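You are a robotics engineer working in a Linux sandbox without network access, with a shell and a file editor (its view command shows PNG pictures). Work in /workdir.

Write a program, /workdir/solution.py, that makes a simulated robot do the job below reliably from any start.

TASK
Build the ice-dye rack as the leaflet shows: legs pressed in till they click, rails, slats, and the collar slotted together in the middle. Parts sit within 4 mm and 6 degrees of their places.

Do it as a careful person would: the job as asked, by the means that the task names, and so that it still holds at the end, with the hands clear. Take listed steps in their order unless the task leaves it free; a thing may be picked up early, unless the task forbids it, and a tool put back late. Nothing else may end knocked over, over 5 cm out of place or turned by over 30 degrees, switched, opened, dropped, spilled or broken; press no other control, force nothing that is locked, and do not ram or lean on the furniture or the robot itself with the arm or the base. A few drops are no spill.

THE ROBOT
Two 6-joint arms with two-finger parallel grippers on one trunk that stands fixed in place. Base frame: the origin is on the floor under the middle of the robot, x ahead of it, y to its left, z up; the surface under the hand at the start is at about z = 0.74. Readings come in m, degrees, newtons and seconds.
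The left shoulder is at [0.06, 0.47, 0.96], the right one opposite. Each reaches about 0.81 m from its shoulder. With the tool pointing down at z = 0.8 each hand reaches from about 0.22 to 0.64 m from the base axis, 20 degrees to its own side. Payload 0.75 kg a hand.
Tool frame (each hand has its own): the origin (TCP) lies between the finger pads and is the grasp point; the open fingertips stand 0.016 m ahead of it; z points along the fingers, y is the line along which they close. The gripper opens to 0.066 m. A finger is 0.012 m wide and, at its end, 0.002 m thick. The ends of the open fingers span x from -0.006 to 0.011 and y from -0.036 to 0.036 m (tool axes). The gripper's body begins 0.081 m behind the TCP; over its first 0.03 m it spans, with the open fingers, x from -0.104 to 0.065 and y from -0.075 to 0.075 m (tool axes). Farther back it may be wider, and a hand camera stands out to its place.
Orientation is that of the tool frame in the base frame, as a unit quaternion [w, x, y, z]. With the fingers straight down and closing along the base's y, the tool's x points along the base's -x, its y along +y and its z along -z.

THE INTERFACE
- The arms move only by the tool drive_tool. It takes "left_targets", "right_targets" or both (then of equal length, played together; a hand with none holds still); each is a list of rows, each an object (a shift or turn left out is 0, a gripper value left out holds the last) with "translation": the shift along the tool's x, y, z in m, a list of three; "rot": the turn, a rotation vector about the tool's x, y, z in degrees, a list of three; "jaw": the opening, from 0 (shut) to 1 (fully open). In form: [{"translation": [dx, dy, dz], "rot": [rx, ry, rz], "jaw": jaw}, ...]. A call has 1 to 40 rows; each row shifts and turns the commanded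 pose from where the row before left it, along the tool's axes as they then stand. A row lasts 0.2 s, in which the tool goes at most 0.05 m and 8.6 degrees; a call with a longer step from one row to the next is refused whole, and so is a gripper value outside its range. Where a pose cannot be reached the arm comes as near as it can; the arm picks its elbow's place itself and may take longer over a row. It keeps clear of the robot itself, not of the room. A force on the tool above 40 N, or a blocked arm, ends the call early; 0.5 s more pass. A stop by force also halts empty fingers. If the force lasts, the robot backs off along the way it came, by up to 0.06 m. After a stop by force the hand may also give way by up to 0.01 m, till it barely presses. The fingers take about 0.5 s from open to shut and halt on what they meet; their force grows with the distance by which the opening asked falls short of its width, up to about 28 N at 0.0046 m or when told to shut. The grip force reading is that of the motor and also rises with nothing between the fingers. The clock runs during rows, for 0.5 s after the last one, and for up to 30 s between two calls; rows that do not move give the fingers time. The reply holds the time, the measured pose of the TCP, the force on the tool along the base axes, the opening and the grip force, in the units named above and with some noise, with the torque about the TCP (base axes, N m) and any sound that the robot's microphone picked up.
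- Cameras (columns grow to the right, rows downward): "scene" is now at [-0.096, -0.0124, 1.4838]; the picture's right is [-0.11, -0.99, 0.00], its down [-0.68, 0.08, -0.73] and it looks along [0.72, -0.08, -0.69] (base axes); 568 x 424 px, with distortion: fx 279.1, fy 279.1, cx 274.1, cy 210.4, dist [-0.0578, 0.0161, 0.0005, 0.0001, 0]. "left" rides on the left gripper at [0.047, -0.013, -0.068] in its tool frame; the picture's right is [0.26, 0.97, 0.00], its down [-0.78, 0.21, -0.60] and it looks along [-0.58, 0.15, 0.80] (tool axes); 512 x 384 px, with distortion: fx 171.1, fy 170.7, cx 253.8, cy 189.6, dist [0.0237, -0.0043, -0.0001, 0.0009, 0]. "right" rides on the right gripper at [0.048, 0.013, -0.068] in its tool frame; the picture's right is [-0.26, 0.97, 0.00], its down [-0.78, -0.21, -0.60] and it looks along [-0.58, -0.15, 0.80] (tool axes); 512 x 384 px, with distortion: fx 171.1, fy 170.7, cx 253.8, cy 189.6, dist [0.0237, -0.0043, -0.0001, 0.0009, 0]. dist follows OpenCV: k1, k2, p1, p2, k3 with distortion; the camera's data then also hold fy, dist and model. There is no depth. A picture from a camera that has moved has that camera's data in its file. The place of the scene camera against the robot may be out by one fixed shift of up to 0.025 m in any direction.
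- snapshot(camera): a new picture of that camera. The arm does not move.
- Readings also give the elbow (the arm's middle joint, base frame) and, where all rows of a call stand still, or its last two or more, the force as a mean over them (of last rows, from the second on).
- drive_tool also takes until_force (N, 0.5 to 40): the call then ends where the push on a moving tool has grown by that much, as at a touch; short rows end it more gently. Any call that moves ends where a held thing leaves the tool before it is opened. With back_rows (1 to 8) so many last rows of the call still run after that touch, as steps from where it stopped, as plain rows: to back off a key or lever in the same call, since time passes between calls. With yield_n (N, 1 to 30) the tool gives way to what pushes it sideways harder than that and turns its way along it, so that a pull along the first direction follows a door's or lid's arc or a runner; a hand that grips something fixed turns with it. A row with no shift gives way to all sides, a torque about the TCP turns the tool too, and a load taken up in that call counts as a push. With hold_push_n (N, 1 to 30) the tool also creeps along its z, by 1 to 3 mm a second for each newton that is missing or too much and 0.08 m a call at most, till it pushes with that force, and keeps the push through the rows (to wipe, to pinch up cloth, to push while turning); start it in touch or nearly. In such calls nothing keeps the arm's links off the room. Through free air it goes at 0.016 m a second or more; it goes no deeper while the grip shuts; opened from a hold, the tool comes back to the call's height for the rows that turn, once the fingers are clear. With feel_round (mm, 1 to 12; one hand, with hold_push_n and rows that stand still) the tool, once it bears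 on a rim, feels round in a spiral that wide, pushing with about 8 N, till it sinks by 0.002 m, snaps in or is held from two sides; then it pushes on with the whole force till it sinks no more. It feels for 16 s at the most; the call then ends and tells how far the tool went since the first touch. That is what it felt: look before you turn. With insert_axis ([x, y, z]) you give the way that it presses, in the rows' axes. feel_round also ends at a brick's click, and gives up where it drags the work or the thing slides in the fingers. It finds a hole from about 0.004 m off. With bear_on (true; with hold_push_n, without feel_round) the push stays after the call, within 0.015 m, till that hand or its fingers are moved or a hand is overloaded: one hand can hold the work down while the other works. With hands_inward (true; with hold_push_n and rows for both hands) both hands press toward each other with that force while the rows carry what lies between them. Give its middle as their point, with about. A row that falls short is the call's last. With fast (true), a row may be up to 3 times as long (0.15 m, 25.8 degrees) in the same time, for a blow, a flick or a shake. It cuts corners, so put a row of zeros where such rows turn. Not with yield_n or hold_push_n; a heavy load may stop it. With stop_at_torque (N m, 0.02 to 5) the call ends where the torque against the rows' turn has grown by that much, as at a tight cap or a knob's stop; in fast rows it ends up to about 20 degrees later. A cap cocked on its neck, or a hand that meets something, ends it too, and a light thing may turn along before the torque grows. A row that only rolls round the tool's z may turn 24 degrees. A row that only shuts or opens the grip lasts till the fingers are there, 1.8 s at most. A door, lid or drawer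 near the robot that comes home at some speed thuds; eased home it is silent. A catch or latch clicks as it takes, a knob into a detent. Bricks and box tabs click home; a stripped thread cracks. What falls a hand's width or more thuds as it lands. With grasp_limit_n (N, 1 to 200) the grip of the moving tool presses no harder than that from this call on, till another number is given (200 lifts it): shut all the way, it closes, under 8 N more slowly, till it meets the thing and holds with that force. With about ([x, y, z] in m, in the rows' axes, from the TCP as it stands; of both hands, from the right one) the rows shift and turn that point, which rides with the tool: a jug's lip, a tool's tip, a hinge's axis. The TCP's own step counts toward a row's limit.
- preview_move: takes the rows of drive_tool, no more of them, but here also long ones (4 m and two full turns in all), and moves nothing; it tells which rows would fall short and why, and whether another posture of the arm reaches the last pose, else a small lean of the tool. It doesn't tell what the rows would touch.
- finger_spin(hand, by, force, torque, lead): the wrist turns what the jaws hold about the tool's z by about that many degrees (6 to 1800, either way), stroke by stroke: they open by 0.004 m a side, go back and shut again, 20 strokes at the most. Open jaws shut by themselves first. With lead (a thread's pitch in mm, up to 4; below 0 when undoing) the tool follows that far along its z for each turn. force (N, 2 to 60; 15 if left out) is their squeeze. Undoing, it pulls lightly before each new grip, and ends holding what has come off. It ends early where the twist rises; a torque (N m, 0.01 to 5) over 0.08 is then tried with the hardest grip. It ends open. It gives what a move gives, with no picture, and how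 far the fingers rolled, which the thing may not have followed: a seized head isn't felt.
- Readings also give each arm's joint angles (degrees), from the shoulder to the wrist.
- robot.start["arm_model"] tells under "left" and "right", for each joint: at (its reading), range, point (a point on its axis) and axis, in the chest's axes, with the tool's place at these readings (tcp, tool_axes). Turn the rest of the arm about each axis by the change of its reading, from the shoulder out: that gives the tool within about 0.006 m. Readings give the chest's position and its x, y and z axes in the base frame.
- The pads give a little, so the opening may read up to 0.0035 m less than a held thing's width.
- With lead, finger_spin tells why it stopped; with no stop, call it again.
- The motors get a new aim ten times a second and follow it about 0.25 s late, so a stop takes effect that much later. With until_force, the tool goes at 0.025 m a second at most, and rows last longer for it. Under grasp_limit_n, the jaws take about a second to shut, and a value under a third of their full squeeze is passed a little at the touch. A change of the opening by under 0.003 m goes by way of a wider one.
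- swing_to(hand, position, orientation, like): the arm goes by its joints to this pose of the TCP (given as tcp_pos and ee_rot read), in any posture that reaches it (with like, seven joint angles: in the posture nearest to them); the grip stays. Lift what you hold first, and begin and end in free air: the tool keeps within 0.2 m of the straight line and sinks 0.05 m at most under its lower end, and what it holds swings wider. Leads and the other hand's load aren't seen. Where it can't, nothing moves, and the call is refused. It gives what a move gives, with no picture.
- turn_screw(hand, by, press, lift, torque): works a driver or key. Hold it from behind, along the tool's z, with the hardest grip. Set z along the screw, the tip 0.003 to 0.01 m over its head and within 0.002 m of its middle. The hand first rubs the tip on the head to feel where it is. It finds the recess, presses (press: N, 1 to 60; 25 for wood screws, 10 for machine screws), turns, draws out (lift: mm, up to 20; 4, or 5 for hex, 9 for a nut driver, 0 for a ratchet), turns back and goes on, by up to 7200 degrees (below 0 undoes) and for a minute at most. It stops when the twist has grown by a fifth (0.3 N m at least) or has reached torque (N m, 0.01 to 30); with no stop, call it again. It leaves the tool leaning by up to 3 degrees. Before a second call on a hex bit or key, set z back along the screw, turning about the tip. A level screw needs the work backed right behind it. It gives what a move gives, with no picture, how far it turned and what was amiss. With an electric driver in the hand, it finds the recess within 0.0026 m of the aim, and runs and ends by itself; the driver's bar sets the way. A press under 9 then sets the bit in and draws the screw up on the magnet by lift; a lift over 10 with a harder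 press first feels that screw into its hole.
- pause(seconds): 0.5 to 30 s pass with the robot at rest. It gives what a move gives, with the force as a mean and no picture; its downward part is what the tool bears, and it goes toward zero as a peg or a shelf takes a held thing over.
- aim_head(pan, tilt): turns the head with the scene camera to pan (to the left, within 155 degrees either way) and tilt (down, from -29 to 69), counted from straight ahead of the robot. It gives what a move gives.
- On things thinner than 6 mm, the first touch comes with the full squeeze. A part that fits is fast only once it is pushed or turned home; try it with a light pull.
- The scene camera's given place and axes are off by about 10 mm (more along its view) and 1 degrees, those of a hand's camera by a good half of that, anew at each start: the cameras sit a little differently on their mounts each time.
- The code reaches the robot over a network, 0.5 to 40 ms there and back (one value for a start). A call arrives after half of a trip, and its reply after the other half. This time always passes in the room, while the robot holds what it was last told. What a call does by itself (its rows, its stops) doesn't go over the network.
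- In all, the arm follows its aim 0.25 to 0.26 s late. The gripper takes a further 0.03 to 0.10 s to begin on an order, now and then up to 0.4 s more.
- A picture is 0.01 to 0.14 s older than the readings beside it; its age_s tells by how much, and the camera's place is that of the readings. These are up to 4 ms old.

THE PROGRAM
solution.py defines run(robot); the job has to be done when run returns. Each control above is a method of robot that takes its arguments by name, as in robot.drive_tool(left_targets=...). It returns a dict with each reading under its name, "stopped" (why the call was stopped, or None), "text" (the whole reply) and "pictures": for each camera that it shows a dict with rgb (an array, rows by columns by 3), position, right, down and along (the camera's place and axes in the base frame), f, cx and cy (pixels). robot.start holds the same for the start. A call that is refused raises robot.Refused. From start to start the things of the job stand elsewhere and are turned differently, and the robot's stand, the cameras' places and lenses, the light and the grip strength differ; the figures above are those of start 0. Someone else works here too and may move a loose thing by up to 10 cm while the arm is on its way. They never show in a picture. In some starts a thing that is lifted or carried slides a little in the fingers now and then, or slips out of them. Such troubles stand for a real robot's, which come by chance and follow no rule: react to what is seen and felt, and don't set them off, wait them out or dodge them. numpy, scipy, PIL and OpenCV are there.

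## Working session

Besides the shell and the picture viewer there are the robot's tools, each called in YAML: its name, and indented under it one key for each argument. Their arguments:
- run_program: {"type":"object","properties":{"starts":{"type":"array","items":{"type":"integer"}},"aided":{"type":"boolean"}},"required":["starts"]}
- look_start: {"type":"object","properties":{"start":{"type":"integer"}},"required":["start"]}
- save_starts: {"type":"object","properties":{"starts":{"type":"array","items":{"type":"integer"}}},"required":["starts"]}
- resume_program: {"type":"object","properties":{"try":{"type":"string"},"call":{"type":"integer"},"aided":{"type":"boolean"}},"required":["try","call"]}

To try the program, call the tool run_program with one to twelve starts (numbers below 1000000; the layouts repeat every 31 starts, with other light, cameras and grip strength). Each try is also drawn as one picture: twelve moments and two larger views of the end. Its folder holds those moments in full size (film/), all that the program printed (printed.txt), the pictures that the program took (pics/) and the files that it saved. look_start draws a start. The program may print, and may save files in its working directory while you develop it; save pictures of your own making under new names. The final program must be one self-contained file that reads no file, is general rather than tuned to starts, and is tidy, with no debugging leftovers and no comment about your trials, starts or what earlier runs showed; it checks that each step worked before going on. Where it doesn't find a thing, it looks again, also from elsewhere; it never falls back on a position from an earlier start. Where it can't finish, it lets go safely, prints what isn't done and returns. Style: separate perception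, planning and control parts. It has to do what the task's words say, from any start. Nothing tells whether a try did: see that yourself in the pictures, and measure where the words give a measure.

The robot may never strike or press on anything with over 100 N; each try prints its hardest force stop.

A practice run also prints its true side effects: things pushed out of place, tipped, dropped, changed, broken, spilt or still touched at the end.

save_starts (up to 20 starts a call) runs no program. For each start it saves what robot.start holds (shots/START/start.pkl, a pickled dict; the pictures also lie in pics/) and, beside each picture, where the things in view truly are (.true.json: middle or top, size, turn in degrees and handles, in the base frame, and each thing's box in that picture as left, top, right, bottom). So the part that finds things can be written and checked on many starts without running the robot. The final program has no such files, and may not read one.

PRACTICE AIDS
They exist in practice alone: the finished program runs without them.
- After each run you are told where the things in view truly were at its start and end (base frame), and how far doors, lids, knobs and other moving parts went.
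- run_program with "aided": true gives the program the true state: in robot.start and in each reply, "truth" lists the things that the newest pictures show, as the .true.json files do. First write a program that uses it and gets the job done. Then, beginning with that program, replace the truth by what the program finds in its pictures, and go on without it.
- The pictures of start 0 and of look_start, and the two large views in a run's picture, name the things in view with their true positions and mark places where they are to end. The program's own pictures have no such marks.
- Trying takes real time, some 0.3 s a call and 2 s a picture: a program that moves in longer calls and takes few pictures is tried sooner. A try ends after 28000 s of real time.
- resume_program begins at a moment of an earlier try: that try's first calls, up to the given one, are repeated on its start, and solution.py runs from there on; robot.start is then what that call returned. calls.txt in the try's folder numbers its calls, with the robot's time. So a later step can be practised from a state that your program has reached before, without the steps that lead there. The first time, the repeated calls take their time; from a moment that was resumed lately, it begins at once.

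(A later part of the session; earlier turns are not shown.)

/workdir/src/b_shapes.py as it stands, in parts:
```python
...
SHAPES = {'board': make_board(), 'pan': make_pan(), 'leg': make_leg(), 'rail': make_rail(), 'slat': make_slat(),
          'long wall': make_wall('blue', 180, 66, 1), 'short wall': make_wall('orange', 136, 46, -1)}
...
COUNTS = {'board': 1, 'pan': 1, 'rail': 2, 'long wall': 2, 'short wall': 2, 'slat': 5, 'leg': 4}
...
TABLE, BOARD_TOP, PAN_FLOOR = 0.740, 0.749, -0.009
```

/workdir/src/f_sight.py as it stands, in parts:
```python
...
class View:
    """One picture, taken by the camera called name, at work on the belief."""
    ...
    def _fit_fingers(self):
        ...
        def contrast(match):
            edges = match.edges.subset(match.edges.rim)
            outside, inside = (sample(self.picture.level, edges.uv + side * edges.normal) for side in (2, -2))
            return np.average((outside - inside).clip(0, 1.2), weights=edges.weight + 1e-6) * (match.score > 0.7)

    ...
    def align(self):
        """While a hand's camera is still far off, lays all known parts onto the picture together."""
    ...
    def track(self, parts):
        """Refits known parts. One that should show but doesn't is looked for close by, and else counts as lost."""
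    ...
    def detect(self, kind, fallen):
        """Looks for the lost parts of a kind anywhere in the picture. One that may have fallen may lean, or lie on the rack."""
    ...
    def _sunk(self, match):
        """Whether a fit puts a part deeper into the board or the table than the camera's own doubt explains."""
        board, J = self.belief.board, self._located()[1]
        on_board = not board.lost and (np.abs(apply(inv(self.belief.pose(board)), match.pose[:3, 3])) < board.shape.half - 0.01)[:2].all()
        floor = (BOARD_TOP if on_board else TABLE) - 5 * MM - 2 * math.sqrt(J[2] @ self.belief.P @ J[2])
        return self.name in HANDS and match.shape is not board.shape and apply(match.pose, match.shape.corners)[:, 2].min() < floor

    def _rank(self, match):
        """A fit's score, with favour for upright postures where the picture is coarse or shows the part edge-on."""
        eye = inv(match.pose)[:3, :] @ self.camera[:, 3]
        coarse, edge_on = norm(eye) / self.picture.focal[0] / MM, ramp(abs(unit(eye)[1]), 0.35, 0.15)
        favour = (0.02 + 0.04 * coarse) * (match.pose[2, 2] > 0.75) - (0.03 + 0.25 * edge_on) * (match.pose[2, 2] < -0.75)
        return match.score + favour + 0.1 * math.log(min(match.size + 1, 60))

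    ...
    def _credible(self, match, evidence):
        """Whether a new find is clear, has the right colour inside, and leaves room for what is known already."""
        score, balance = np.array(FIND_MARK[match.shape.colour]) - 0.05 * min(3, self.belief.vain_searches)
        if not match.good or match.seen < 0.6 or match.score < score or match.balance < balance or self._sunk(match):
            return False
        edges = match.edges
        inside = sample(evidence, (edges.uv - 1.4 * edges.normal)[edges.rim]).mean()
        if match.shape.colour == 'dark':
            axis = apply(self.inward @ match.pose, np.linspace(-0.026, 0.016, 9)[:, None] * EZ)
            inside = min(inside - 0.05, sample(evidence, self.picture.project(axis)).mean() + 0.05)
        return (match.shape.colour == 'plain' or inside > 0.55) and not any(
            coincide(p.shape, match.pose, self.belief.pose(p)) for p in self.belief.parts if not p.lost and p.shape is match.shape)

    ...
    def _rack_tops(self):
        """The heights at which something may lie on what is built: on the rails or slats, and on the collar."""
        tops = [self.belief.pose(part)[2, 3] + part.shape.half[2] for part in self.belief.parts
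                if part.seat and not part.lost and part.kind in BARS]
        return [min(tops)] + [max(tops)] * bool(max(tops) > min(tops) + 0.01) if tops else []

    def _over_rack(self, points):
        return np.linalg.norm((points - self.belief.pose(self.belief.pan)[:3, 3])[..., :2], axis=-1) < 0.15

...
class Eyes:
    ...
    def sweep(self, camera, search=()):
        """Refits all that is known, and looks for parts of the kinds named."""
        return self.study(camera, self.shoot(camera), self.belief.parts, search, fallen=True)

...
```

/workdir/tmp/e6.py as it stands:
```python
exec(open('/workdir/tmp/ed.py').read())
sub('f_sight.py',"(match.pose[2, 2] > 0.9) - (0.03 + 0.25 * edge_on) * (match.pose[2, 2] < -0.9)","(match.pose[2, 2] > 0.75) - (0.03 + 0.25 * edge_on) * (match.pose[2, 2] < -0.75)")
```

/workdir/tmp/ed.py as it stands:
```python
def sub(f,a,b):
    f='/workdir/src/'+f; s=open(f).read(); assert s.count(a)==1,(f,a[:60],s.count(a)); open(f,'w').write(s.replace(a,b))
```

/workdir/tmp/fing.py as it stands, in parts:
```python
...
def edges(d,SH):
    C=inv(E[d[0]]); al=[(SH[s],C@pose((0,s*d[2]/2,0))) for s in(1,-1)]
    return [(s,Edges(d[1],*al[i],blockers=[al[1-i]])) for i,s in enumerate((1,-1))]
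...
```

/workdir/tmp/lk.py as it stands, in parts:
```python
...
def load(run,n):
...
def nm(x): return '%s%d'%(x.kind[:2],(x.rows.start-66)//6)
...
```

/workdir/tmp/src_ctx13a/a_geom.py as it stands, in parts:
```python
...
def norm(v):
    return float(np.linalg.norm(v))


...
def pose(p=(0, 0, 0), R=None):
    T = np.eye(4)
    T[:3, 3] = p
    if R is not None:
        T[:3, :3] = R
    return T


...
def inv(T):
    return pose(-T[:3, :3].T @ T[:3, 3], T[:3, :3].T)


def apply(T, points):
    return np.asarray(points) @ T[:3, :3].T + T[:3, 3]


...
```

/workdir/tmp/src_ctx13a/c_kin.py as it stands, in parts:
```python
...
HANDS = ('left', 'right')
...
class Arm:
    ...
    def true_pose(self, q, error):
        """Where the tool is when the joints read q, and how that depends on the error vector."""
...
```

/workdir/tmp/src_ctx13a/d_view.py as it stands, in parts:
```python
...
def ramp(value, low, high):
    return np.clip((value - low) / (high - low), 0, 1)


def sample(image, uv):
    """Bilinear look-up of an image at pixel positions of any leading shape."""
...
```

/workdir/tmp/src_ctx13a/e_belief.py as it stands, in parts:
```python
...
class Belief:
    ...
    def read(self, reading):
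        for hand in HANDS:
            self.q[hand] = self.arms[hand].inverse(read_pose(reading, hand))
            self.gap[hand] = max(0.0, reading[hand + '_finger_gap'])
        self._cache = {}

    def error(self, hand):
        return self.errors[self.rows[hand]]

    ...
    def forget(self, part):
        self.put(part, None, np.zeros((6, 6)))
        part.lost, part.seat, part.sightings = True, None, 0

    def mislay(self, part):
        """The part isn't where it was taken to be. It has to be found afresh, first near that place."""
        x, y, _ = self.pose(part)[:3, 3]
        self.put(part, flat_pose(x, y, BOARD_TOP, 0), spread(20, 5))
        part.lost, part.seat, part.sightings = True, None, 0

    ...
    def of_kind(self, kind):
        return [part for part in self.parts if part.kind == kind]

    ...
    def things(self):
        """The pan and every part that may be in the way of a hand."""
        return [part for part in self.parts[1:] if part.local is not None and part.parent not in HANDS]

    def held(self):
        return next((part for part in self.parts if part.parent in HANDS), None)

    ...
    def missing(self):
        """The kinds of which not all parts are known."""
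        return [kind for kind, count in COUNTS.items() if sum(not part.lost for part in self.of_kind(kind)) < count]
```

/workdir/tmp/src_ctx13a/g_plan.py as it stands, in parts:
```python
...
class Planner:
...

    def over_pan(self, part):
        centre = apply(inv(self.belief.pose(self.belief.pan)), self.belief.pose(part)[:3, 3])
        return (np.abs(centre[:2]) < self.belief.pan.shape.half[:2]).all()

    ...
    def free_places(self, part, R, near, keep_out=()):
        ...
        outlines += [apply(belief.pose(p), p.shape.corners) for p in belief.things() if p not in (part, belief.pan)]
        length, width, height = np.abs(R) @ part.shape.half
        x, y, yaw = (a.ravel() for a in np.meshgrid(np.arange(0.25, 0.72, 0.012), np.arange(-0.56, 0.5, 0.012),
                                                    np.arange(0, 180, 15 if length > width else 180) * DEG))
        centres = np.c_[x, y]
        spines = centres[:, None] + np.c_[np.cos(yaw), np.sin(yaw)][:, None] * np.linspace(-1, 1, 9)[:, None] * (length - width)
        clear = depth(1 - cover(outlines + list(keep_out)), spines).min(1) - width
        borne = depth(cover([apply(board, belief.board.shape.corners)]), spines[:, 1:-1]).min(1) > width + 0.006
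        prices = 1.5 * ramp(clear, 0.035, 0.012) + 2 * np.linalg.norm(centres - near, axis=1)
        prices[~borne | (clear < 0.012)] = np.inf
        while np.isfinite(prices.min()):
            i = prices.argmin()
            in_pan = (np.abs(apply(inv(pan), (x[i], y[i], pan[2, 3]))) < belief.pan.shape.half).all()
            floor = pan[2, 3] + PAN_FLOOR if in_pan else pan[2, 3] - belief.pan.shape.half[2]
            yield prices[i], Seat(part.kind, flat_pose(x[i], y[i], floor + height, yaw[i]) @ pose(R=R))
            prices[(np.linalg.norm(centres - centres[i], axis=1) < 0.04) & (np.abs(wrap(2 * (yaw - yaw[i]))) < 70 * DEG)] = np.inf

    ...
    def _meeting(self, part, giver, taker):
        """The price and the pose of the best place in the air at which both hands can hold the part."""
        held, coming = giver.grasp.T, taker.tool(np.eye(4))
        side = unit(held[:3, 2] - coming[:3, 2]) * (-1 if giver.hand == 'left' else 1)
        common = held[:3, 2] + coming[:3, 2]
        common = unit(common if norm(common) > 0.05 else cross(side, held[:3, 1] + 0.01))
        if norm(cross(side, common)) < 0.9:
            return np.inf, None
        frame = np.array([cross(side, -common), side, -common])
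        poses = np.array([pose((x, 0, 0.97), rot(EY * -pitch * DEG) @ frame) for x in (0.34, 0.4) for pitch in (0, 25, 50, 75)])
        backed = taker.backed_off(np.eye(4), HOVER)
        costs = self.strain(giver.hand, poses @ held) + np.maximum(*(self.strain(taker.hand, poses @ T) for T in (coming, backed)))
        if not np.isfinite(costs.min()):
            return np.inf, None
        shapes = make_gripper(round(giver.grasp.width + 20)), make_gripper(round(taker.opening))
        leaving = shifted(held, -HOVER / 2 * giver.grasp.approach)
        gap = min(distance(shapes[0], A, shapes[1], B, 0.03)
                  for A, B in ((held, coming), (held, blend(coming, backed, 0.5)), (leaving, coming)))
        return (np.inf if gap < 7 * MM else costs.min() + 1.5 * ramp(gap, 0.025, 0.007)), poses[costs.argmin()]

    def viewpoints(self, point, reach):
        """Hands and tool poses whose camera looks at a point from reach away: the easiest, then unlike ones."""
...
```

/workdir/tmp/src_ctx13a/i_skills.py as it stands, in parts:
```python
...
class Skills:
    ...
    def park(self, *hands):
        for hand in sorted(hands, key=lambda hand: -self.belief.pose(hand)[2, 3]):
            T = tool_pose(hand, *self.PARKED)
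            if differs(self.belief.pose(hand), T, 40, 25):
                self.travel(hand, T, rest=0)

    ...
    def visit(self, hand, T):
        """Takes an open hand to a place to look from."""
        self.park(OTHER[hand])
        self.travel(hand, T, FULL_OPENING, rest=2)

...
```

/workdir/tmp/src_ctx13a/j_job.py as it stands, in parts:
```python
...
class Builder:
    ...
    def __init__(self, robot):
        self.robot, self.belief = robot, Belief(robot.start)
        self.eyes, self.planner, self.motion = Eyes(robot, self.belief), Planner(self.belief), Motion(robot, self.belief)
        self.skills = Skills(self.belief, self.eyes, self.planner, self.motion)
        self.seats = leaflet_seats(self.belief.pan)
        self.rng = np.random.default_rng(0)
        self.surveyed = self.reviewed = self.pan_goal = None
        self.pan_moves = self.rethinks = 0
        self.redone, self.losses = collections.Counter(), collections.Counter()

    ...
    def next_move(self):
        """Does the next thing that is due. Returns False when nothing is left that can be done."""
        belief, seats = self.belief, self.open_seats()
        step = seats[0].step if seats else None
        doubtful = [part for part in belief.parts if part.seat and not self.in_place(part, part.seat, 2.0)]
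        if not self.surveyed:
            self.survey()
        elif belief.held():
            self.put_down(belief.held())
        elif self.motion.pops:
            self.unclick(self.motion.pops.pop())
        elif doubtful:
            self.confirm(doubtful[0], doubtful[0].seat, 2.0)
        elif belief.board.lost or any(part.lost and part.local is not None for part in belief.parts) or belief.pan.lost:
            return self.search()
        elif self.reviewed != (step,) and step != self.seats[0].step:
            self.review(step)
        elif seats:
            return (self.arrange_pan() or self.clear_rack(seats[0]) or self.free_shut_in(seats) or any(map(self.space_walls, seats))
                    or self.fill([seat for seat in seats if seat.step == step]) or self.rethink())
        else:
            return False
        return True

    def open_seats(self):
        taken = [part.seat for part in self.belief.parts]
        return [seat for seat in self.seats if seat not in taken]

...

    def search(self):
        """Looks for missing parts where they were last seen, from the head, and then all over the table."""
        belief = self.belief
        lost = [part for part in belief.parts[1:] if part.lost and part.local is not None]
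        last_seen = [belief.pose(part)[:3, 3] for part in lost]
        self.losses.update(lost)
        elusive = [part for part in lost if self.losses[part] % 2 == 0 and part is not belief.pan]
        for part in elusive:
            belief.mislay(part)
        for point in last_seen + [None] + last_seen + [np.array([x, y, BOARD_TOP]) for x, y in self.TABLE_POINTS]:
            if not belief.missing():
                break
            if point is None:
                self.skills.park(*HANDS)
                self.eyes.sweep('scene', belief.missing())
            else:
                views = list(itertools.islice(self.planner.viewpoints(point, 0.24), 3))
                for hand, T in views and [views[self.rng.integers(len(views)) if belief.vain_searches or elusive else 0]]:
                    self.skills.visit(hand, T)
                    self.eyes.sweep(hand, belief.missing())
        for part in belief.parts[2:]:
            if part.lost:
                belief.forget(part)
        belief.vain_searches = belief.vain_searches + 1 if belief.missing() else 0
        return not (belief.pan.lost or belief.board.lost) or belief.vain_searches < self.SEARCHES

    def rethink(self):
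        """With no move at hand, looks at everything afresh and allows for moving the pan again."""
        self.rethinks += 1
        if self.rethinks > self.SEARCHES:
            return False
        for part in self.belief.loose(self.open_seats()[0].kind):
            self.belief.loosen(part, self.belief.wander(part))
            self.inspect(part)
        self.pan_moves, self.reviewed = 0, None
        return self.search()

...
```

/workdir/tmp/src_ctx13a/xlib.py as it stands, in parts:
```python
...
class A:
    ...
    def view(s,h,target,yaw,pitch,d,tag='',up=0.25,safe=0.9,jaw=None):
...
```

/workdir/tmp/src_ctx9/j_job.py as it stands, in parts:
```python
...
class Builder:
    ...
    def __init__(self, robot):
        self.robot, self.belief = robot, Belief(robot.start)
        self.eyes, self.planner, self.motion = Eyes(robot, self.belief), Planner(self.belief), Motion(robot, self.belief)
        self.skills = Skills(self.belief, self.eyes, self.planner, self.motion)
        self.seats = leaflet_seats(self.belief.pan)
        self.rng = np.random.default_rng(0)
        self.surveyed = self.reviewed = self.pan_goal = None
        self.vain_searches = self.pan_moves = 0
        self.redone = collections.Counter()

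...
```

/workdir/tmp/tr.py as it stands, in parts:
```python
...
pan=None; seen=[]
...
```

View /workdir/tmp/a.png

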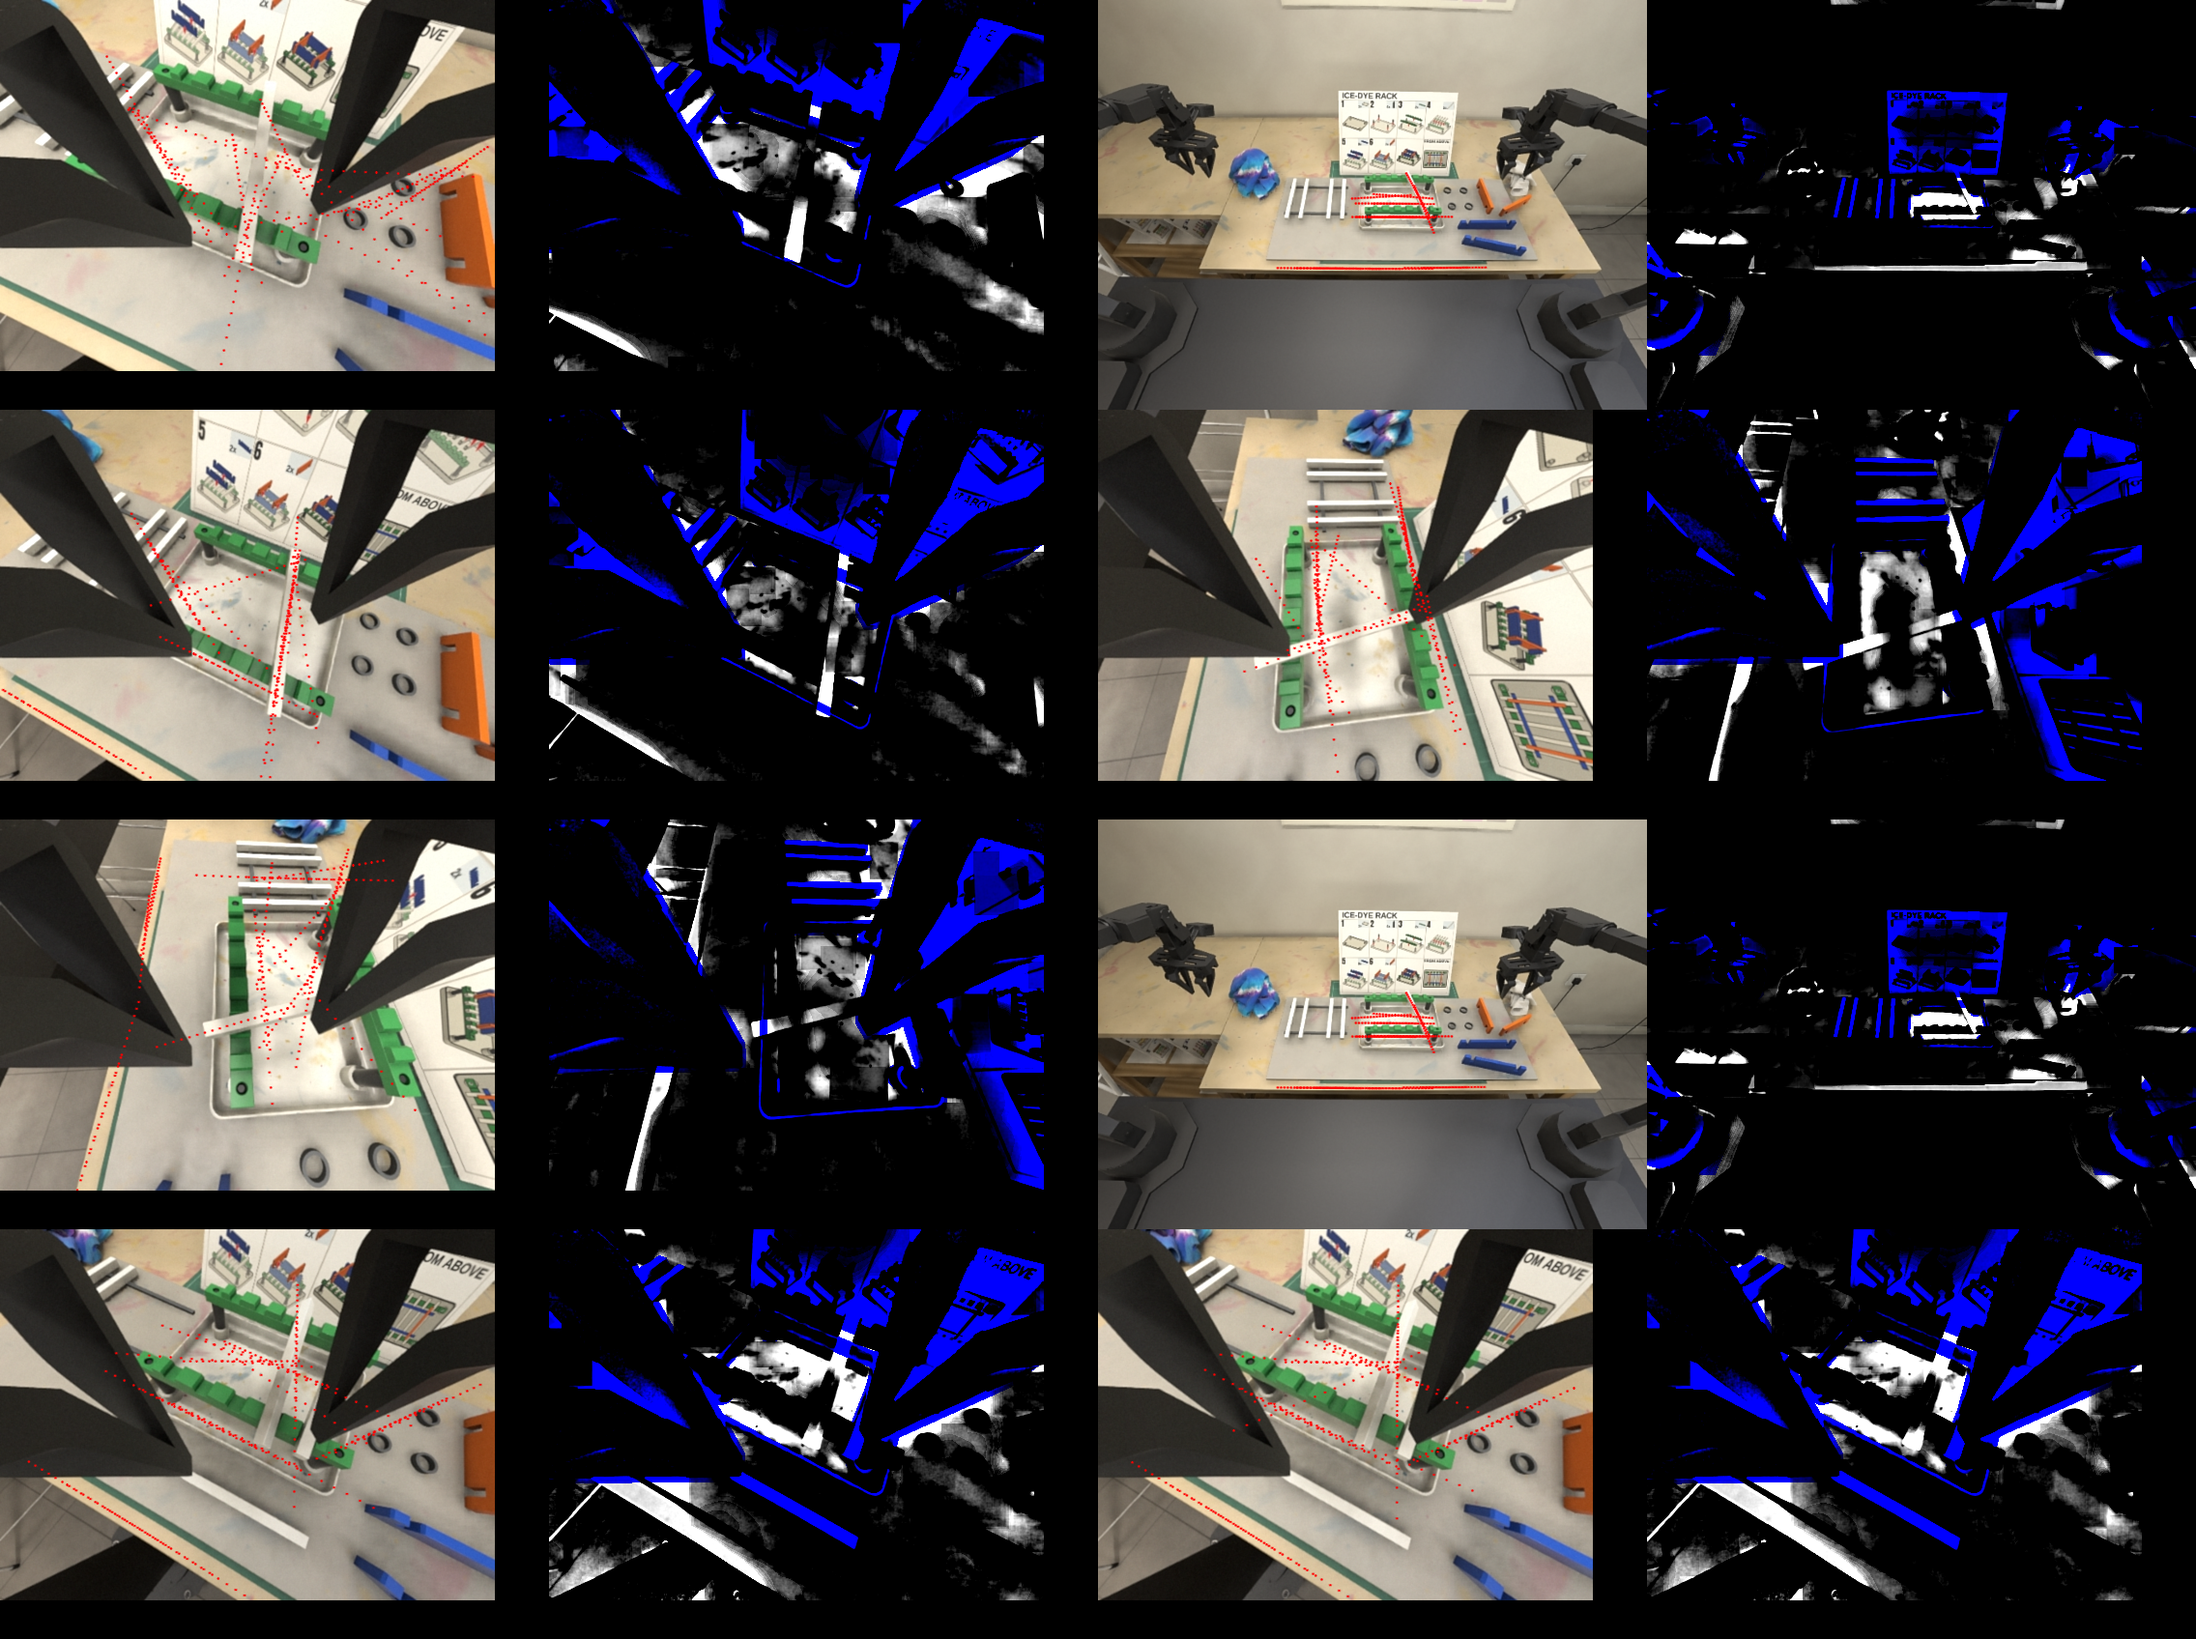

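```bash
cd /workdir; cat > tmp/ln2.py <<'EOF'
exec(open('/workdir/tmp/lk.py').read())
run,nme=sys.argv[1:3]
for n in map(int,sys.argv[3:]):
    b,camera,data,parts,search,truth=load(run,n)
    p=next(x for x in b.parts if nm(x)==nme); b.forget(p)
    v=View(b,camera,data)
    if camera in HANDS: v.align()
    v.track(b.parts); log=[]
    orig=View._credible
    def cred(self,m,e):
        r=orig(self,m,e); m.ins=sample(e,(m.edges.uv-1.4*m.edges.normal)[m.edges.rim]).mean() if m.score>0 else 0
        m.why='' if r else '!'+'g'*(not m.good)+'v'*int(m.seen<0.6)+'k'*int(self._sunk(m)); log.append((m,r)); return r
    View._credible=cred; v.detect(p.kind,True); View._credible=orig
    top=sorted([x for x in log if x[0].score>0.6],key=lambda x:-x[0].support)[:5]
    P=inv(b.pose(b.pan))
    print(n,'lost' if p.lost else apply(P,b.pose(p)[:3,3])*1000)
    for m,r in top: print('    %.2f b%.2f r%.2f s%.0f v%.1f in%.2f sl%.0f sur%.1f'%(m.score,m.balance,m.rank,m.support,m.seen,m.ins,math.degrees(math.asin(m.pose[2,0])),m.surprise),apply(P,m.pose[:3,3]).round(3)*1000,m.why)
EOF
timeout 300 python3 tmp/ln2.py 036_start753 sl13 64 65 66 67 68 97; cat src/d_view.py | sed -n 1,140p
```

```text
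64 lost
    0.81 b0.73 r1.27 s62 v1.0 in0.02 sl15 sur5.0 [-12. -59.  24.] !
    0.80 b0.77 r1.25 s60 v1.0 in0.02 sl22 sur4.9 [-32. -48.  36.] !
    0.74 b0.65 r1.19 s53 v1.0 in0.02 sl25 sur4.2 [-26. -28.  58.] !
    0.68 b0.69 r1.14 s41 v0.9 in0.01 sl2 sur4.4 [-16.  -5.  94.] !
    0.62 b0.63 r1.07 s27 v1.0 in0.02 sl-0 sur4.9 [ 15. -45.  39.] !
65 [-11.96  49.31  -5.03]
    0.94 b0.58 r1.48 s43 v1.0 in0.77 sl0 sur1.4 [  4. 230.  -6.] !
    0.94 b0.57 r1.48 s43 v1.0 in0.77 sl-0 sur1.6 [  5. 230.  -5.] !
    0.93 b0.50 r1.48 s42 v1.0 in0.78 sl0 sur1.4 [-102.  230.   -7.] !
    0.93 b0.47 r1.48 s42 v1.0 in0.78 sl0 sur1.4 [-90. 230.  -7.] !
    0.92 b0.29 r1.46 s42 v1.0 in0.77 sl0 sur1.5 [167. 230.  -5.] !g
66 lost
    0.93 b0.94 r1.40 s99 v1.0 in0.52 sl0 sur0.8 [-43.   8.  77.] !
    0.93 b0.93 r1.40 s99 v1.0 in0.52 sl0 sur2.5 [-43.   8.  77.] !
    0.92 b0.93 r1.40 s98 v1.0 in0.52 sl0 sur1.8 [-43.   8.  77.] !
    0.92 b0.93 r1.39 s98 v1.0 in0.52 sl1 sur4.1 [-43.   8.  76.] !
    0.93 b0.20 r1.40 s87 v1.0 in0.51 sl-2 sur6.4 [123. 177.  53.] !g
67 [-28.59 -10.81   8.93]
    0.97 b0.99 r1.44 s87 v0.7 in0.65 sl-1 sur0.9 [-43.   8.  75.] 
    0.97 b0.99 r1.44 s86 v0.8 in0.65 sl-1 sur1.2 [-43.   8.  75.] 
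    0.97 b0.98 r1.41 s84 v0.7 in0.66 sl3 sur4.9 [-42.  17.  58.] 
    0.93 b0.94 r1.37 s76 v0.9 in0.68 sl-14 sur4.2 [-41.  11.  59.] 
    0.95 b0.51 r1.39 s74 v0.8 in0.65 sl-12 sur3.3 [-38.   1.  53.] !
68 lost
    0.98 b1.00 r1.47 s62 v1.0 in0.00 sl-10 sur2.4 [254. -19.  34.] !
    0.89 b0.91 r1.39 s60 v0.7 in0.07 sl-0 sur3.2 [122. -26.  69.] !
    0.97 b1.00 r1.46 s58 v0.5 in0.63 sl1 sur6.7 [-161.  193.   16.] !v
    0.97 b1.00 r1.42 s56 v0.5 in0.61 sl2 sur5.3 [-95. 181.  35.] !v
    0.92 b0.56 r1.41 s54 v1.0 in0.00 sl20 sur2.1 [230.   9.  45.] !
97 lost
    0.95 b0.19 r1.39 s107 v0.8 in0.70 sl-1 sur5.2 [ -6. 195.  42.] !g
    0.94 b0.21 r1.38 s84 v1.0 in0.77 sl-1 sur5.7 [ 45. 190.  52.] !g
    0.94 b0.20 r1.38 s78 v0.8 in0.61 sl-2 sur5.6 [-44. 190.  53.] !g
    0.93 b0.28 r1.38 s65 v0.9 in0.84 sl-2 sur5.3 [ 79. 190.  52.] !g
    0.83 b0.30 r1.28 s60 v1.0 in0.73 sl-4 sur7.3 [ 57. 187.  59.] !


# ======================================================================================
# Perception, part 1: one picture
# ======================================================================================
GAMMA = 2.2


def ramp(value, low, high):
    return np.clip((value - low) / (high - low), 0, 1)


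def sample(image, uv):
    """Bilinear look-up of an image at pixel positions of any leading shape."""
    flat = np.asarray(uv, np.float32).reshape(-1, 2)
    rows = -(-max(len(flat), 1) // 1024)
    grid = np.zeros((rows * 1024, 2), np.float32)
    grid[:len(flat)] = flat
    values = cv2.remap(image, grid.reshape(rows, 1024, 2), None, cv2.INTER_LINEAR, borderMode=cv2.BORDER_REPLICATE)
    return values.reshape((-1,) + image.shape[2:])[:len(flat)].reshape(np.shape(uv)[:-1] + image.shape[2:])


class Picture:
    """A camera picture with its lens, and maps of how well each pixel matches the parts' colours."""

    def __init__(self, data):
        self.rgb = np.asarray(data['rgb'], np.float32)
        self.height, self.width = self.rgb.shape[:2]
        self.focal = np.array([data['f'], data.get('fy', data['f'])])
        self.centre = np.array([data['cx'], data['cy']])
        self.dist = np.array(data.get('dist', np.zeros(5)), float)
        self.given = camera_pose(data)
        self.smooth = cv2.GaussianBlur(self.rgb, (0, 0), 0.6)
        self.light = cv2.GaussianBlur((self.rgb / 255) ** GAMMA, (0, 0), 0.6)
        self.maps, self.slopes = self._colour_maps(), {}

    def _colour_maps(self):
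        logs = np.log(self.smooth + 10)
        coarse = logs[::4, ::4].reshape(-1, 3)
        tint = coarse - coarse[:, 1:2]
        plain = (coarse[:, 1] > math.log(70)) & (coarse.max(1) < math.log(255)) & (np.abs(tint).max(1) < 0.6)
        plain &= (tint[:, 0] > -0.1) & (tint[:, 2] < 0.1)
        if plain.sum() > 200:
            warmth = tint[:, 0] - tint[:, 2]
            logs = logs - np.median(tint[plain & (warmth <= np.percentile(warmth[plain], 45))], 0).astype(np.float32)
        r, g, b = np.moveaxis(logs, 2, 0)
        self.level = np.ascontiguousarray((r + g + b) / 3)
        tinted = np.maximum(np.maximum(r, g), b) - np.minimum(np.minimum(r, g), b)
        self.neutral = ramp(tinted, 0.42, 0.2)
        return {'green': ramp(g - np.maximum(r, b), 0.08, 0.3) * ramp(b - r, 0.42, 0.25),
                'blue': ramp(b - np.maximum(r, g), 0.1, 0.4),
                'orange': ramp(r - g, 0.2, 0.45) * ramp(r - b, 0.4, 0.7),
                'grey': ramp(tinted, 0.24, 0.1)}

    def project(self, points):
        """Pixels of points given in the camera's frame."""
        xy = points[..., :2] / np.maximum(points[..., 2:], 1e-3)
        x, y = xy[..., 0], xy[..., 1]
        r2 = np.minimum(x * x + y * y, 4.0)
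        k1, k2, p1, p2, k3 = self.dist
        radial = 1 + r2 * (k1 + r2 * (k2 + r2 * k3))
        bent = np.stack([x * radial + 2 * p1 * x * y + p2 * (r2 + 2 * x * x),
                         y * radial + 2 * p2 * x * y + p1 * (r2 + 2 * y * y)], -1)
        return bent * self.focal + self.centre

    def rays(self, uv):
        """Directions in the camera's frame, with z = 1, through pixels."""
        points = np.concatenate([(uv - self.centre) / self.focal, np.ones(np.shape(uv)[:-1] + (1,))], -1)
        for _ in range(5):
            points[..., :2] += (uv - self.project(points)) / self.focal
        return points

    def inside(self, uv, margin=4):
        return ((uv[..., 0] > margin) & (uv[..., 0] < self.width - 1 - margin)
                & (uv[..., 1] > margin) & (uv[..., 1] < self.height - 1 - margin))

    def paint(self, mask, points):
        """Fills the outline of a convex solid whose corners are given in the camera's frame."""
        ahead = points[:, 2] > 0.005
        if ahead.any():
            front, back = points[ahead][:, None], points[~ahead][None]
            cuts = front + (back - front) * (front[..., 2:] - 0.005) / (front[..., 2:] - back[..., 2:])
            uv = self.project(np.vstack([points[ahead], cuts.reshape(-1, 3)]))
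            cv2.fillConvexPoly(mask, cv2.convexHull(np.round(uv.clip(-8000, 8000) * 4).astype(np.int32)), 1, cv2.LINE_8, 2)

    def slope(self, colour, blur):
        """A saturated gradient field that points into things of that colour (or toward the brighter side)."""
        key = (colour if colour in self.maps else 'level', blur)
        if key not in self.slopes:
            soft = cv2.GaussianBlur(self.maps.get(colour, self.level), (0, 0), blur)
            field = np.dstack([cv2.Sobel(soft, cv2.CV_32F, *order, scale=1 / 8) for order in ((1, 0), (0, 1))])
            knee = (0.12 if colour in self.maps else 0.07) / math.hypot(blur, 0.9)
            self.slopes[key] = field / (np.linalg.norm(field, axis=2, keepdims=True) + np.float32(knee))
        return self.slopes[key]


class Edges:
    """The edge samples of one shape as a picture should show them."""

    def __init__(self, picture, shape, T, blockers=(), cover=None, spacing=1.5):
        """T is the shape's pose in the camera's frame; blockers are (shape, pose) pairs; cover masks the fingers."""
        self.picture, self.shape = picture, shape
        eye = inv(T)[:3, 3]
        table = shape.outline(eye)
        points = apply(T, table[:, :3])
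        uv = picture.project(points)
        step = picture.project(points + table[:, 3:6] @ T[:3, :3].T) - uv
        length = np.linalg.norm(step, axis=1)
        normal = unit(step)[:, ::-1] * (1, -1)

        def across(vectors):
            return ((picture.project(points + 0.1 * vectors @ T[:3, :3].T) - uv) * normal).sum(1) * 10

        normal *= np.where(across(table[:, 6:9] * MM) > 0, -1, 1)[:, None]
        rim, near, far = table[:, 9] > 0, np.abs(across(table[:, 11:14])), np.abs(across(table[:, 14:17]))
        keep = (points[:, 2] > 0.02) & (rim | (np.minimum(near, far) > 2.5))
        ticks = np.floor(np.cumsum(np.where(keep, np.minimum(length, spacing), 0)) / spacing + 0.5)
        keep &= np.diff(ticks, prepend=0) > 0
        keep[keep] = ~shape.hides(eye, table[keep, :3])
        self.possible = int((keep & rim).sum())
        keep &= picture.inside(uv)
        if cover is not None:
            keep[keep] = ~cover[uv[keep, 1].astype(int), uv[keep, 0].astype(int)]
        for other, placed in blockers:
            if keep.any():
                back = inv(placed)
                keep[keep] = ~other.hides(back[:3, 3], apply(back, points[keep]))
        self.local, self.uv, self.normal, self.rim = table[keep, :3], uv[keep], normal[keep], rim[keep]
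        self.weight = table[keep, 10] * np.maximum(length[keep], spacing) / 1.5
        self.count = len(self.uv)

    def subset(self, rows):
        part = copy.copy(self)
        for name in ('local', 'uv', 'normal', 'rim', 'weight'):
            setattr(part, name, getattr(self, name)[rows])
        part.count = len(part.uv)
        return part

    def search(self, reach):
        """For each sample, the offset along its normal to the best edge within reach pixels, and its quality."""
```

```bash
cd /workdir; cat > tmp/edge.py <<'EOF'
exec(open('/workdir/tmp/lk.py').read())
import re
D=[];H=[]
for r in sorted(glob.glob('/workdir/runs/03[45]_*')):
    run=os.path.basename(r)
    try: calls=pickle.load(open(r+'/calls.pkl','rb'))
    except Exception as e: continue
    b=load(run,12)[0]; B=b.pose(b.board); Bi=inv(B)
    prev=None; d=[]
    for c in calls:
        if prev is not None and c['held'] and prev['held']:
            h=min(HANDS,key=lambda h:c[h+'_finger_gap'])
            arm=b.arms[h]; q0,q1=prev['goal'][h],c['goal'][h]
            for s in np.linspace(0.1,0.9,5):
                T=arm.true_pose(q0+(q1-q0)*s,b.error(h))[0]; p=apply(Bi,T[:3,3])
                d.append((p[0]+0.198,T[2,3]-TABLE,(c['t']-prev['t'])/5))
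        prev=c
    d=np.array(d); D.append(d)
    print(run,'edge x %.3f'%(B[0,3]-0.198),'carry %.0fs'%d[:,2].sum(),[ '%.2f'%(d[d[:,0]<e,2].sum()/d[:,2].sum()) for e in (0.0,0.03,0.05,0.07,0.1)],'high&near %.2f'%(d[(d[:,0]<0.07)&(d[:,1]>0.15),2].sum()/d[:,2].sum()))
EOF
timeout 300 python3 tmp/edge.py
```

```text
034_start142 edge x 0.348 carry 326s ['0.00', '0.00', '0.00', '0.28', '0.40'] high&near 0.18
034_start225 edge x 0.255 carry 482s ['0.00', '0.00', '0.01', '0.08', '0.20'] high&near 0.00
034_start231 edge x 0.256 carry 269s ['0.00', '0.00', '0.04', '0.09', '0.24'] high&near 0.00
034_start233 edge x 0.305 carry 258s ['0.00', '0.00', '0.00', '0.15', '0.32'] high&near 0.00
034_start237 edge x 0.256 carry 283s ['0.00', '0.00', '0.00', '0.01', '0.10'] high&near 0.00
034_start239 edge x 0.301 carry 256s ['0.00', '0.00', '0.01', '0.14', '0.22'] high&near 0.00
034_start242 edge x 0.255 carry 347s ['0.00', '0.00', '0.00', '0.01', '0.03'] high&near 0.00
034_start243 edge x 0.257 carry 303s ['0.00', '0.00', '0.01', '0.15', '0.30'] high&near 0.00
034_start245 edge x 0.256 carry 288s ['0.00', '0.00', '0.00', '0.15', '0.19'] high&near 0.00
034_start247 edge x 0.256 carry 460s ['0.00', '0.00', '0.01', '0.09', '0.19'] high&near 0.00
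035_start713 edge x 0.303 carry 292s ['0.00', '0.01', '0.05', '0.07', '0.22'] high&near 0.03
035_start715 edge x 0.305 carry 324s ['0.00', '0.00', '0.01', '0.08', '0.25'] high&near 0.00
035_start718 edge x 0.251 carry 238s ['0.00', '0.00', '0.02', '0.08', '0.19'] high&near 0.00
035_start724 edge x 0.258 carry 308s ['0.00', '0.00', '0.00', '0.12', '0.26'] high&near 0.00
035_start725 edge x 0.307 carry 263s ['0.00', '0.00', '0.00', '0.13', '0.45'] high&near 0.00
035_start728 edge x 0.297 carry 317s ['0.00', '0.00', '0.01', '0.19', '0.32'] high&near 0.00
035_start730 edge x 0.304 carry 154s ['0.00', '0.00', '0.00', '0.22', '0.24'] high&near 0.00
035_start734 edge x 0.304 carry 296s ['0.00', '0.04', '0.07', '0.17', '0.40'] high&near 0.04
035_start736 edge x 0.254 carry 254s ['0.00', '0.00', '0.01', '0.01', '0.04'] high&near 0.00
035_start737 edge x 0.250 carry 293s ['0.00', '0.00', '0.02', '0.14', '0.24'] high&near 0.00
```

```bash
cd /workdir; grep -n "AIRER_POST\|BOARD_TOP =\|TABLE =\|TABLE," src/[a-e]_*.py; cat > tmp/e1.py <<'EOF'
exec(open('/workdir/tmp/ed.py').read())
sub('f_sight.py','''        return match.score + favour + 0.1 * math.log(min(match.size + 1, 60))''','''        return match.score + favour + 0.1 * math.log(min(match.size + 1, 60 if match.shape is not SHAPES['slat'] else 250))''')
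sub('f_sight.py','''        edges = match.edges
        inside = sample(evidence, (edges.uv - 1.4 * edges.normal)[edges.rim]).mean()
''','''        edges, amid_rack = match.edges, bool(self._rack_tops()) and self._over_rack(match.pose[:3, 3])
        if amid_rack and self.name == 'scene' and not self.belief.vain_searches:
            return False
        inside = sample(evidence, (edges.uv - 1.4 * edges.normal)[edges.rim]).mean()
        inside += 0.2 * (amid_rack and match.shape.colour == 'white')
''')
sub('f_sight.py','''        """Whether a new find is clear, has the right colour inside, and leaves room for what is known already."""''',
'''        """Whether a new find is clear, has the right colour inside, and leaves room for what is known already.

        From the head, a part on the rack is hard to tell from one under it. A slat hardly shows against the pan.
        """''')
sub('e_belief.py','''        """The kinds of which not all parts are known."""
        return [kind for kind, count in COUNTS.items() if sum(not part.lost for part in self.of_kind(kind)) < count]''',
'''        """The kinds of which not all parts are seated or in sight."""
        return [kind for kind, count in COUNTS.items() if sum(bool(part.seat or not part.lost) for part in self.of_kind(kind)) < count]''')
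s=open('/workdir/src/j_job.py').read()
a=s.index('    def search(self):'); b=s.index('    def rethink(self):')
s=s[:a]+'''    def search(self):
        """Looks for missing parts where they were last seen, from the head, round the rack, and then all over the table."""
        belief = self.belief
        lost = [part for part in belief.parts[1:] if part.lost and part.local is not None]
        self.losses.update(lost)
        elusive = [part for part in lost if self.losses[part] % 2 == 0 and part is not belief.pan]
        skip = self.rng.integers(3) if belief.vain_searches or elusive else 0
        near, rack, table = ([self.views_of(x, y, skip) for x, y in places] for places in (
            [belief.pose(part)[:2, 3] for part in lost], [belief.pose(belief.pan)[:2, 3]] * (len(self.open_seats()) < 10),
            self.TABLE_POINTS))
        for part in elusive:
            belief.mislay(part)
        for views in near * 2 + [None] + near + rack * 2 + table:
            if not belief.missing():
                break
            if views is None:
                self.skills.park(*HANDS)
                self.eyes.sweep('scene', belief.missing())
            elif view := next(views, None):
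                self.skills.visit(*view)
                self.eyes.sweep(view[0], belief.missing())
        for part in belief.parts[2:]:
            if part.lost and not part.seat:
                belief.forget(part)
        belief.vain_searches = belief.vain_searches + 1 if belief.missing() else 0
        return not (belief.pan.lost or belief.board.lost) or belief.vain_searches < self.SEARCHES

    def views_of(self, x, y, skip):
        """Views of a place on the table, or on the rack if that stands there. So many of the easiest are left till last."""
        built = [self.belief.pose(part)[:3, 3] for part in self.belief.parts if part.seat]
        z = max([point[2] for point in built if math.hypot(point[0] - x, point[1] - y) < 0.14], default=BOARD_TOP)
        views = list(itertools.islice(self.planner.viewpoints(np.array([x, y, z]), 0.24), 4))
        yield from views[skip:] + views[:skip]

'''+s[b:]
open('/workdir/src/j_job.py','w').write(s)
sub('j_job.py','''        self.rethinks += 1
        if self.rethinks > self.SEARCHES:
            return False
''','''        self.rethinks[len(self.open_seats())] += 1
        if self.rethinks[len(self.open_seats())] > self.SEARCHES:
            return False
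''')
sub('j_job.py','''        self.pan_moves = self.rethinks = 0
        self.redone, self.losses = collections.Counter(), collections.Counter()''','''        self.pan_moves = 0
        self.redone, self.losses, self.rethinks = (collections.Counter() for _ in range(3))''')
sub('g_plan.py','''for x in (0.34, 0.4) for pitch''','''for x in (0.34, 0.4, 0.46) for pitch''')
sub('g_plan.py','''        if not np.isfinite(costs.min()):
            return np.inf, None
        shapes''','''        costs += self.near_edge(poses[:, 0, 3])
        if not np.isfinite(costs.min()):
            return np.inf, None
        shapes''')
sub('g_plan.py','''        prices = 1.5 * ramp(clear, 0.035, 0.012) + 2 * np.linalg.norm(centres - near, axis=1)
''','''        prices = 1.5 * ramp(clear, 0.035, 0.012) + 2 * np.linalg.norm(centres - near, axis=1) + self.near_edge(x)
''')
sub('g_plan.py','''    def over_pan(self, part):''','''    def near_edge(self, x):
        """The price of having a part close to the table's front edge."""
        return ramp(x - self.belief.pose(self.belief.board)[0, 3], -0.11, -0.2)

    def over_pan(self, part):''')
EOF
python3 tmp/e1.py; timeout 300 python3 tmp/ln2.py 036_start753 sl13 64 66 67 68 97 | grep -v "^  "; grep -n "look\|> search\|> rethink\|> review" runs/036_start764/debug.txt | awk '$2+0>516' | cut -c1-50 | sed -n 1,26p | tr -s ' ' | tr '\n' ';'
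```

```text
src/b_shapes.py:296:AIRER_POST = np.array([-0.19, 0.70, 0.48])  # from the board, at the height of the left forearm
src/b_shapes.py:299:TABLE, BOARD_TOP, PAN_FLOOR = 0.740, 0.749, -0.009
64 lost
66 [-42.87   7.61  76.87]
67 [-42.59   7.94  74.91]
68 lost
97 lost
492: 523.6 56 > search;493: 525.7 57 look 82 left bo0:0.91/0.3 d[ 0. ;495: 530.4 58 look 83 scene bo0:0.93/1.0 pa1:0;496: 535.4 59 look 84 left bo0:0.93/0.3 d[ 0.2;497: 540.6 61 look 85 left bo0:0.94/0.3 d[ 0.3;498: 547.8 63 look 86 right bo0:0.91/0.3 d[-1.;499: 551.8 65 look 87 right bo0:0.82/0.1 d[2.3;500: 555.5 66 look 88 right bo0:0.86/0.2 d[ 1.;501: 558.8 68 look 89 right bo0:0.91/0.2 d[-0.;502: 566.1 69 look 90 left bo0:0.91/0.3 d[0.2 ;503: 570.5 71 look 91 left bo0:0.92/0.3 d[ 0.1;504: 574.2 73 look 92 left bo0:0.87/0.2 d[-0. ;505: 577.3 74 look 93 left bo0:0.90/0.2 d[-0.3;507: 581.0 76 look 94 left bo0:0.92/0.1 d[ 0.1;509: 581.0 76 > review 4;510: 587.2 76 look 95 right bo0:0.81/0.3 d[-0.;511: 590.0 76 look 96 right bo0:0.94/0.4 d[ 0.;512: 590.0 76 > rethink;513: 590.0 76 > search;515: 593.7 77 look 97 scene bo0:0.92/1.0 pa1:;518: 593.7 77 > review 4;519: 598.1 78 look 98 right bo0:0.83/0.3 d[1.3;520: 601.0 78 look 99 right bo0:0.92/0.4 d[ 0.;521: 601.0 78 > search;522: 604.0 80 look 100 right bo0:0.87/0.4 d[ 1;523: 608.6 81 look 101 scene bo0:0.91/1.0 pa1:;
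```

```bash
cd /workdir; cat > tmp/e1.py <<'EOF'
exec(open('/workdir/tmp/ed.py').read())
sub('j_job.py','''        lost = [part for part in belief.parts[1:] if part.lost and part.local is not None]
        self.losses.update(lost)
        elusive = [part for part in lost if self.losses[part] % 2 == 0 and part is not belief.pan]
        skip = self.rng.integers(3) if belief.vain_searches or elusive else 0
        near, rack, table = ([self.views_of(x, y, skip) for x, y in places] for places in (
            [belief.pose(part)[:2, 3] for part in lost], [belief.pose(belief.pan)[:2, 3]] * (len(self.open_seats()) < 10),
            self.TABLE_POINTS))
''','''        lost = belief.strayed()
        self.losses.update(lost)
        elusive = [part for part in lost if self.losses[part] % 2 == 0 and part is not belief.pan]
        skip = self.rng.integers(3) if belief.vain_searches or elusive else 0
        near = [self.views_of(belief.pose(part)[:2, 3], skip) for part in lost]
        rack = [self.views_of(belief.pose(belief.pan)[:2, 3], skip)] if any(part.seat for part in belief.parts) else []
        table = [self.views_of(place, skip) for place in self.TABLE_POINTS]
''')
sub('j_job.py','''    def views_of(self, x, y, skip):''','''    def views_of(self, place, skip):''')
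sub('j_job.py','''if math.hypot(point[0] - x, point[1] - y) < 0.14], default=BOARD_TOP)
        views = list(itertools.islice(self.planner.viewpoints(np.array([x, y, z]), 0.24), 4))''','''if norm(point[:2] - place) < 0.14], default=BOARD_TOP)
        views = list(itertools.islice(self.planner.viewpoints(np.r_[place, z], 0.24), 4))''')
sub('j_job.py','''belief.board.lost or any(part.lost and part.local is not None for part in belief.parts) or belief.pan.lost:''','''belief.board.lost or belief.pan.lost or belief.strayed():''')
sub('e_belief.py','''    def held(self):''','''    def strayed(self):
        """The things without a seat that didn't show where they were expected."""
        return [part for part in self.things() if part.lost and not part.seat]

    def held(self):''')
EOF
python3 tmp/e1.py; python3 tmp/tr.py 036_start764 sl 84 84;  timeout 400 python3 tmp/ln2.py 036_start764 sl10 82 84 85 88 91 95 96 98 99 | awk '/^  /{c++; if(c>2) next} /^[0-9]/{c=0} {print}'
```

```text
84 535.4 sl[-35.   -1.2  69. ] y1.0 t0 sl[78.4 17.7 75. ] y4.0 t43 sl[ 1.1 -2.  69. ] y1.0 t0 sl[37.  -0.7 69. ] y1.0 t0 sl[-72.   -0.5  69. ] y1.0 t0
82 lost
    0.72 b0.78 r1.24 s12 v0.6 in0.00 sl-17 sur3.5 [29. 98.  5.] !vk
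    0.62 b0.40 r1.01 s6 v1.0 in0.38 sl26 sur2.2 [119.  34.  26.] !k
84 lost
    0.64 b0.70 r1.15 s8 v0.6 in0.00 sl-18 sur3.5 [29. 98.  5.] !vk
    0.71 b0.74 r1.12 s7 v1.0 in0.38 sl29 sur2.9 [120.  -0.  24.] !k
85 lost
    0.94 b0.24 r1.50 s114 v1.0 in0.79 sl-0 sur6.3 [-187.  121.   63.] !g
    0.93 b0.24 r1.50 s114 v1.0 in0.80 sl1 sur4.9 [-187.  121.   60.] !g
88 lost
    0.70 b0.77 r1.05 s6 v0.7 in0.67 sl37 sur2.7 [ 205. -355.   40.] !
    0.62 b0.64 r1.14 s4 v0.9 in0.68 sl17 sur3.7 [ 244. -400.   16.] !
91 lost
    0.72 b0.21 r1.24 s27 v0.7 in0.61 sl31 sur2.3 [-195.  325.   65.] !g
    0.63 b0.25 r1.12 s25 v0.8 in0.60 sl-43 sur1.8 [-197.  397.   56.] !g
95 [66.04  0.39 84.24]
    0.95 b0.31 r1.55 s98 v0.8 in0.90 sl-0 sur0.7 [-150.   13.   75.] !
    0.94 b0.23 r1.47 s97 v1.0 in0.91 sl-2 sur7.0 [-153.   52.   68.] !g
96 [-152.71 -115.65   10.87]
    0.96 b0.97 r1.57 s97 v1.0 in0.00 sl-0 sur4.3 [35. -5. 74.] !
    0.96 b0.97 r1.56 s96 v1.0 in0.00 sl-1 sur3.5 [35. -5. 74.] !
98 [114.79  42.59  38.82]
    0.93 b0.22 r1.47 s99 v1.0 in0.86 sl-2 sur7.0 [-153.   58.   66.] !g
    0.89 b0.36 r1.48 s92 v0.9 in0.91 sl0 sur7.4 [-154.   47.   64.] !
99 [-152.74 -114.99   10.53]
    0.98 b1.00 r1.55 s101 v0.8 in0.00 sl-2 sur4.2 [36. -1. 72.] !
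    0.98 b1.00 r1.58 s100 v1.0 in0.00 sl-2 sur3.5 [36. -1. 73.] !
```

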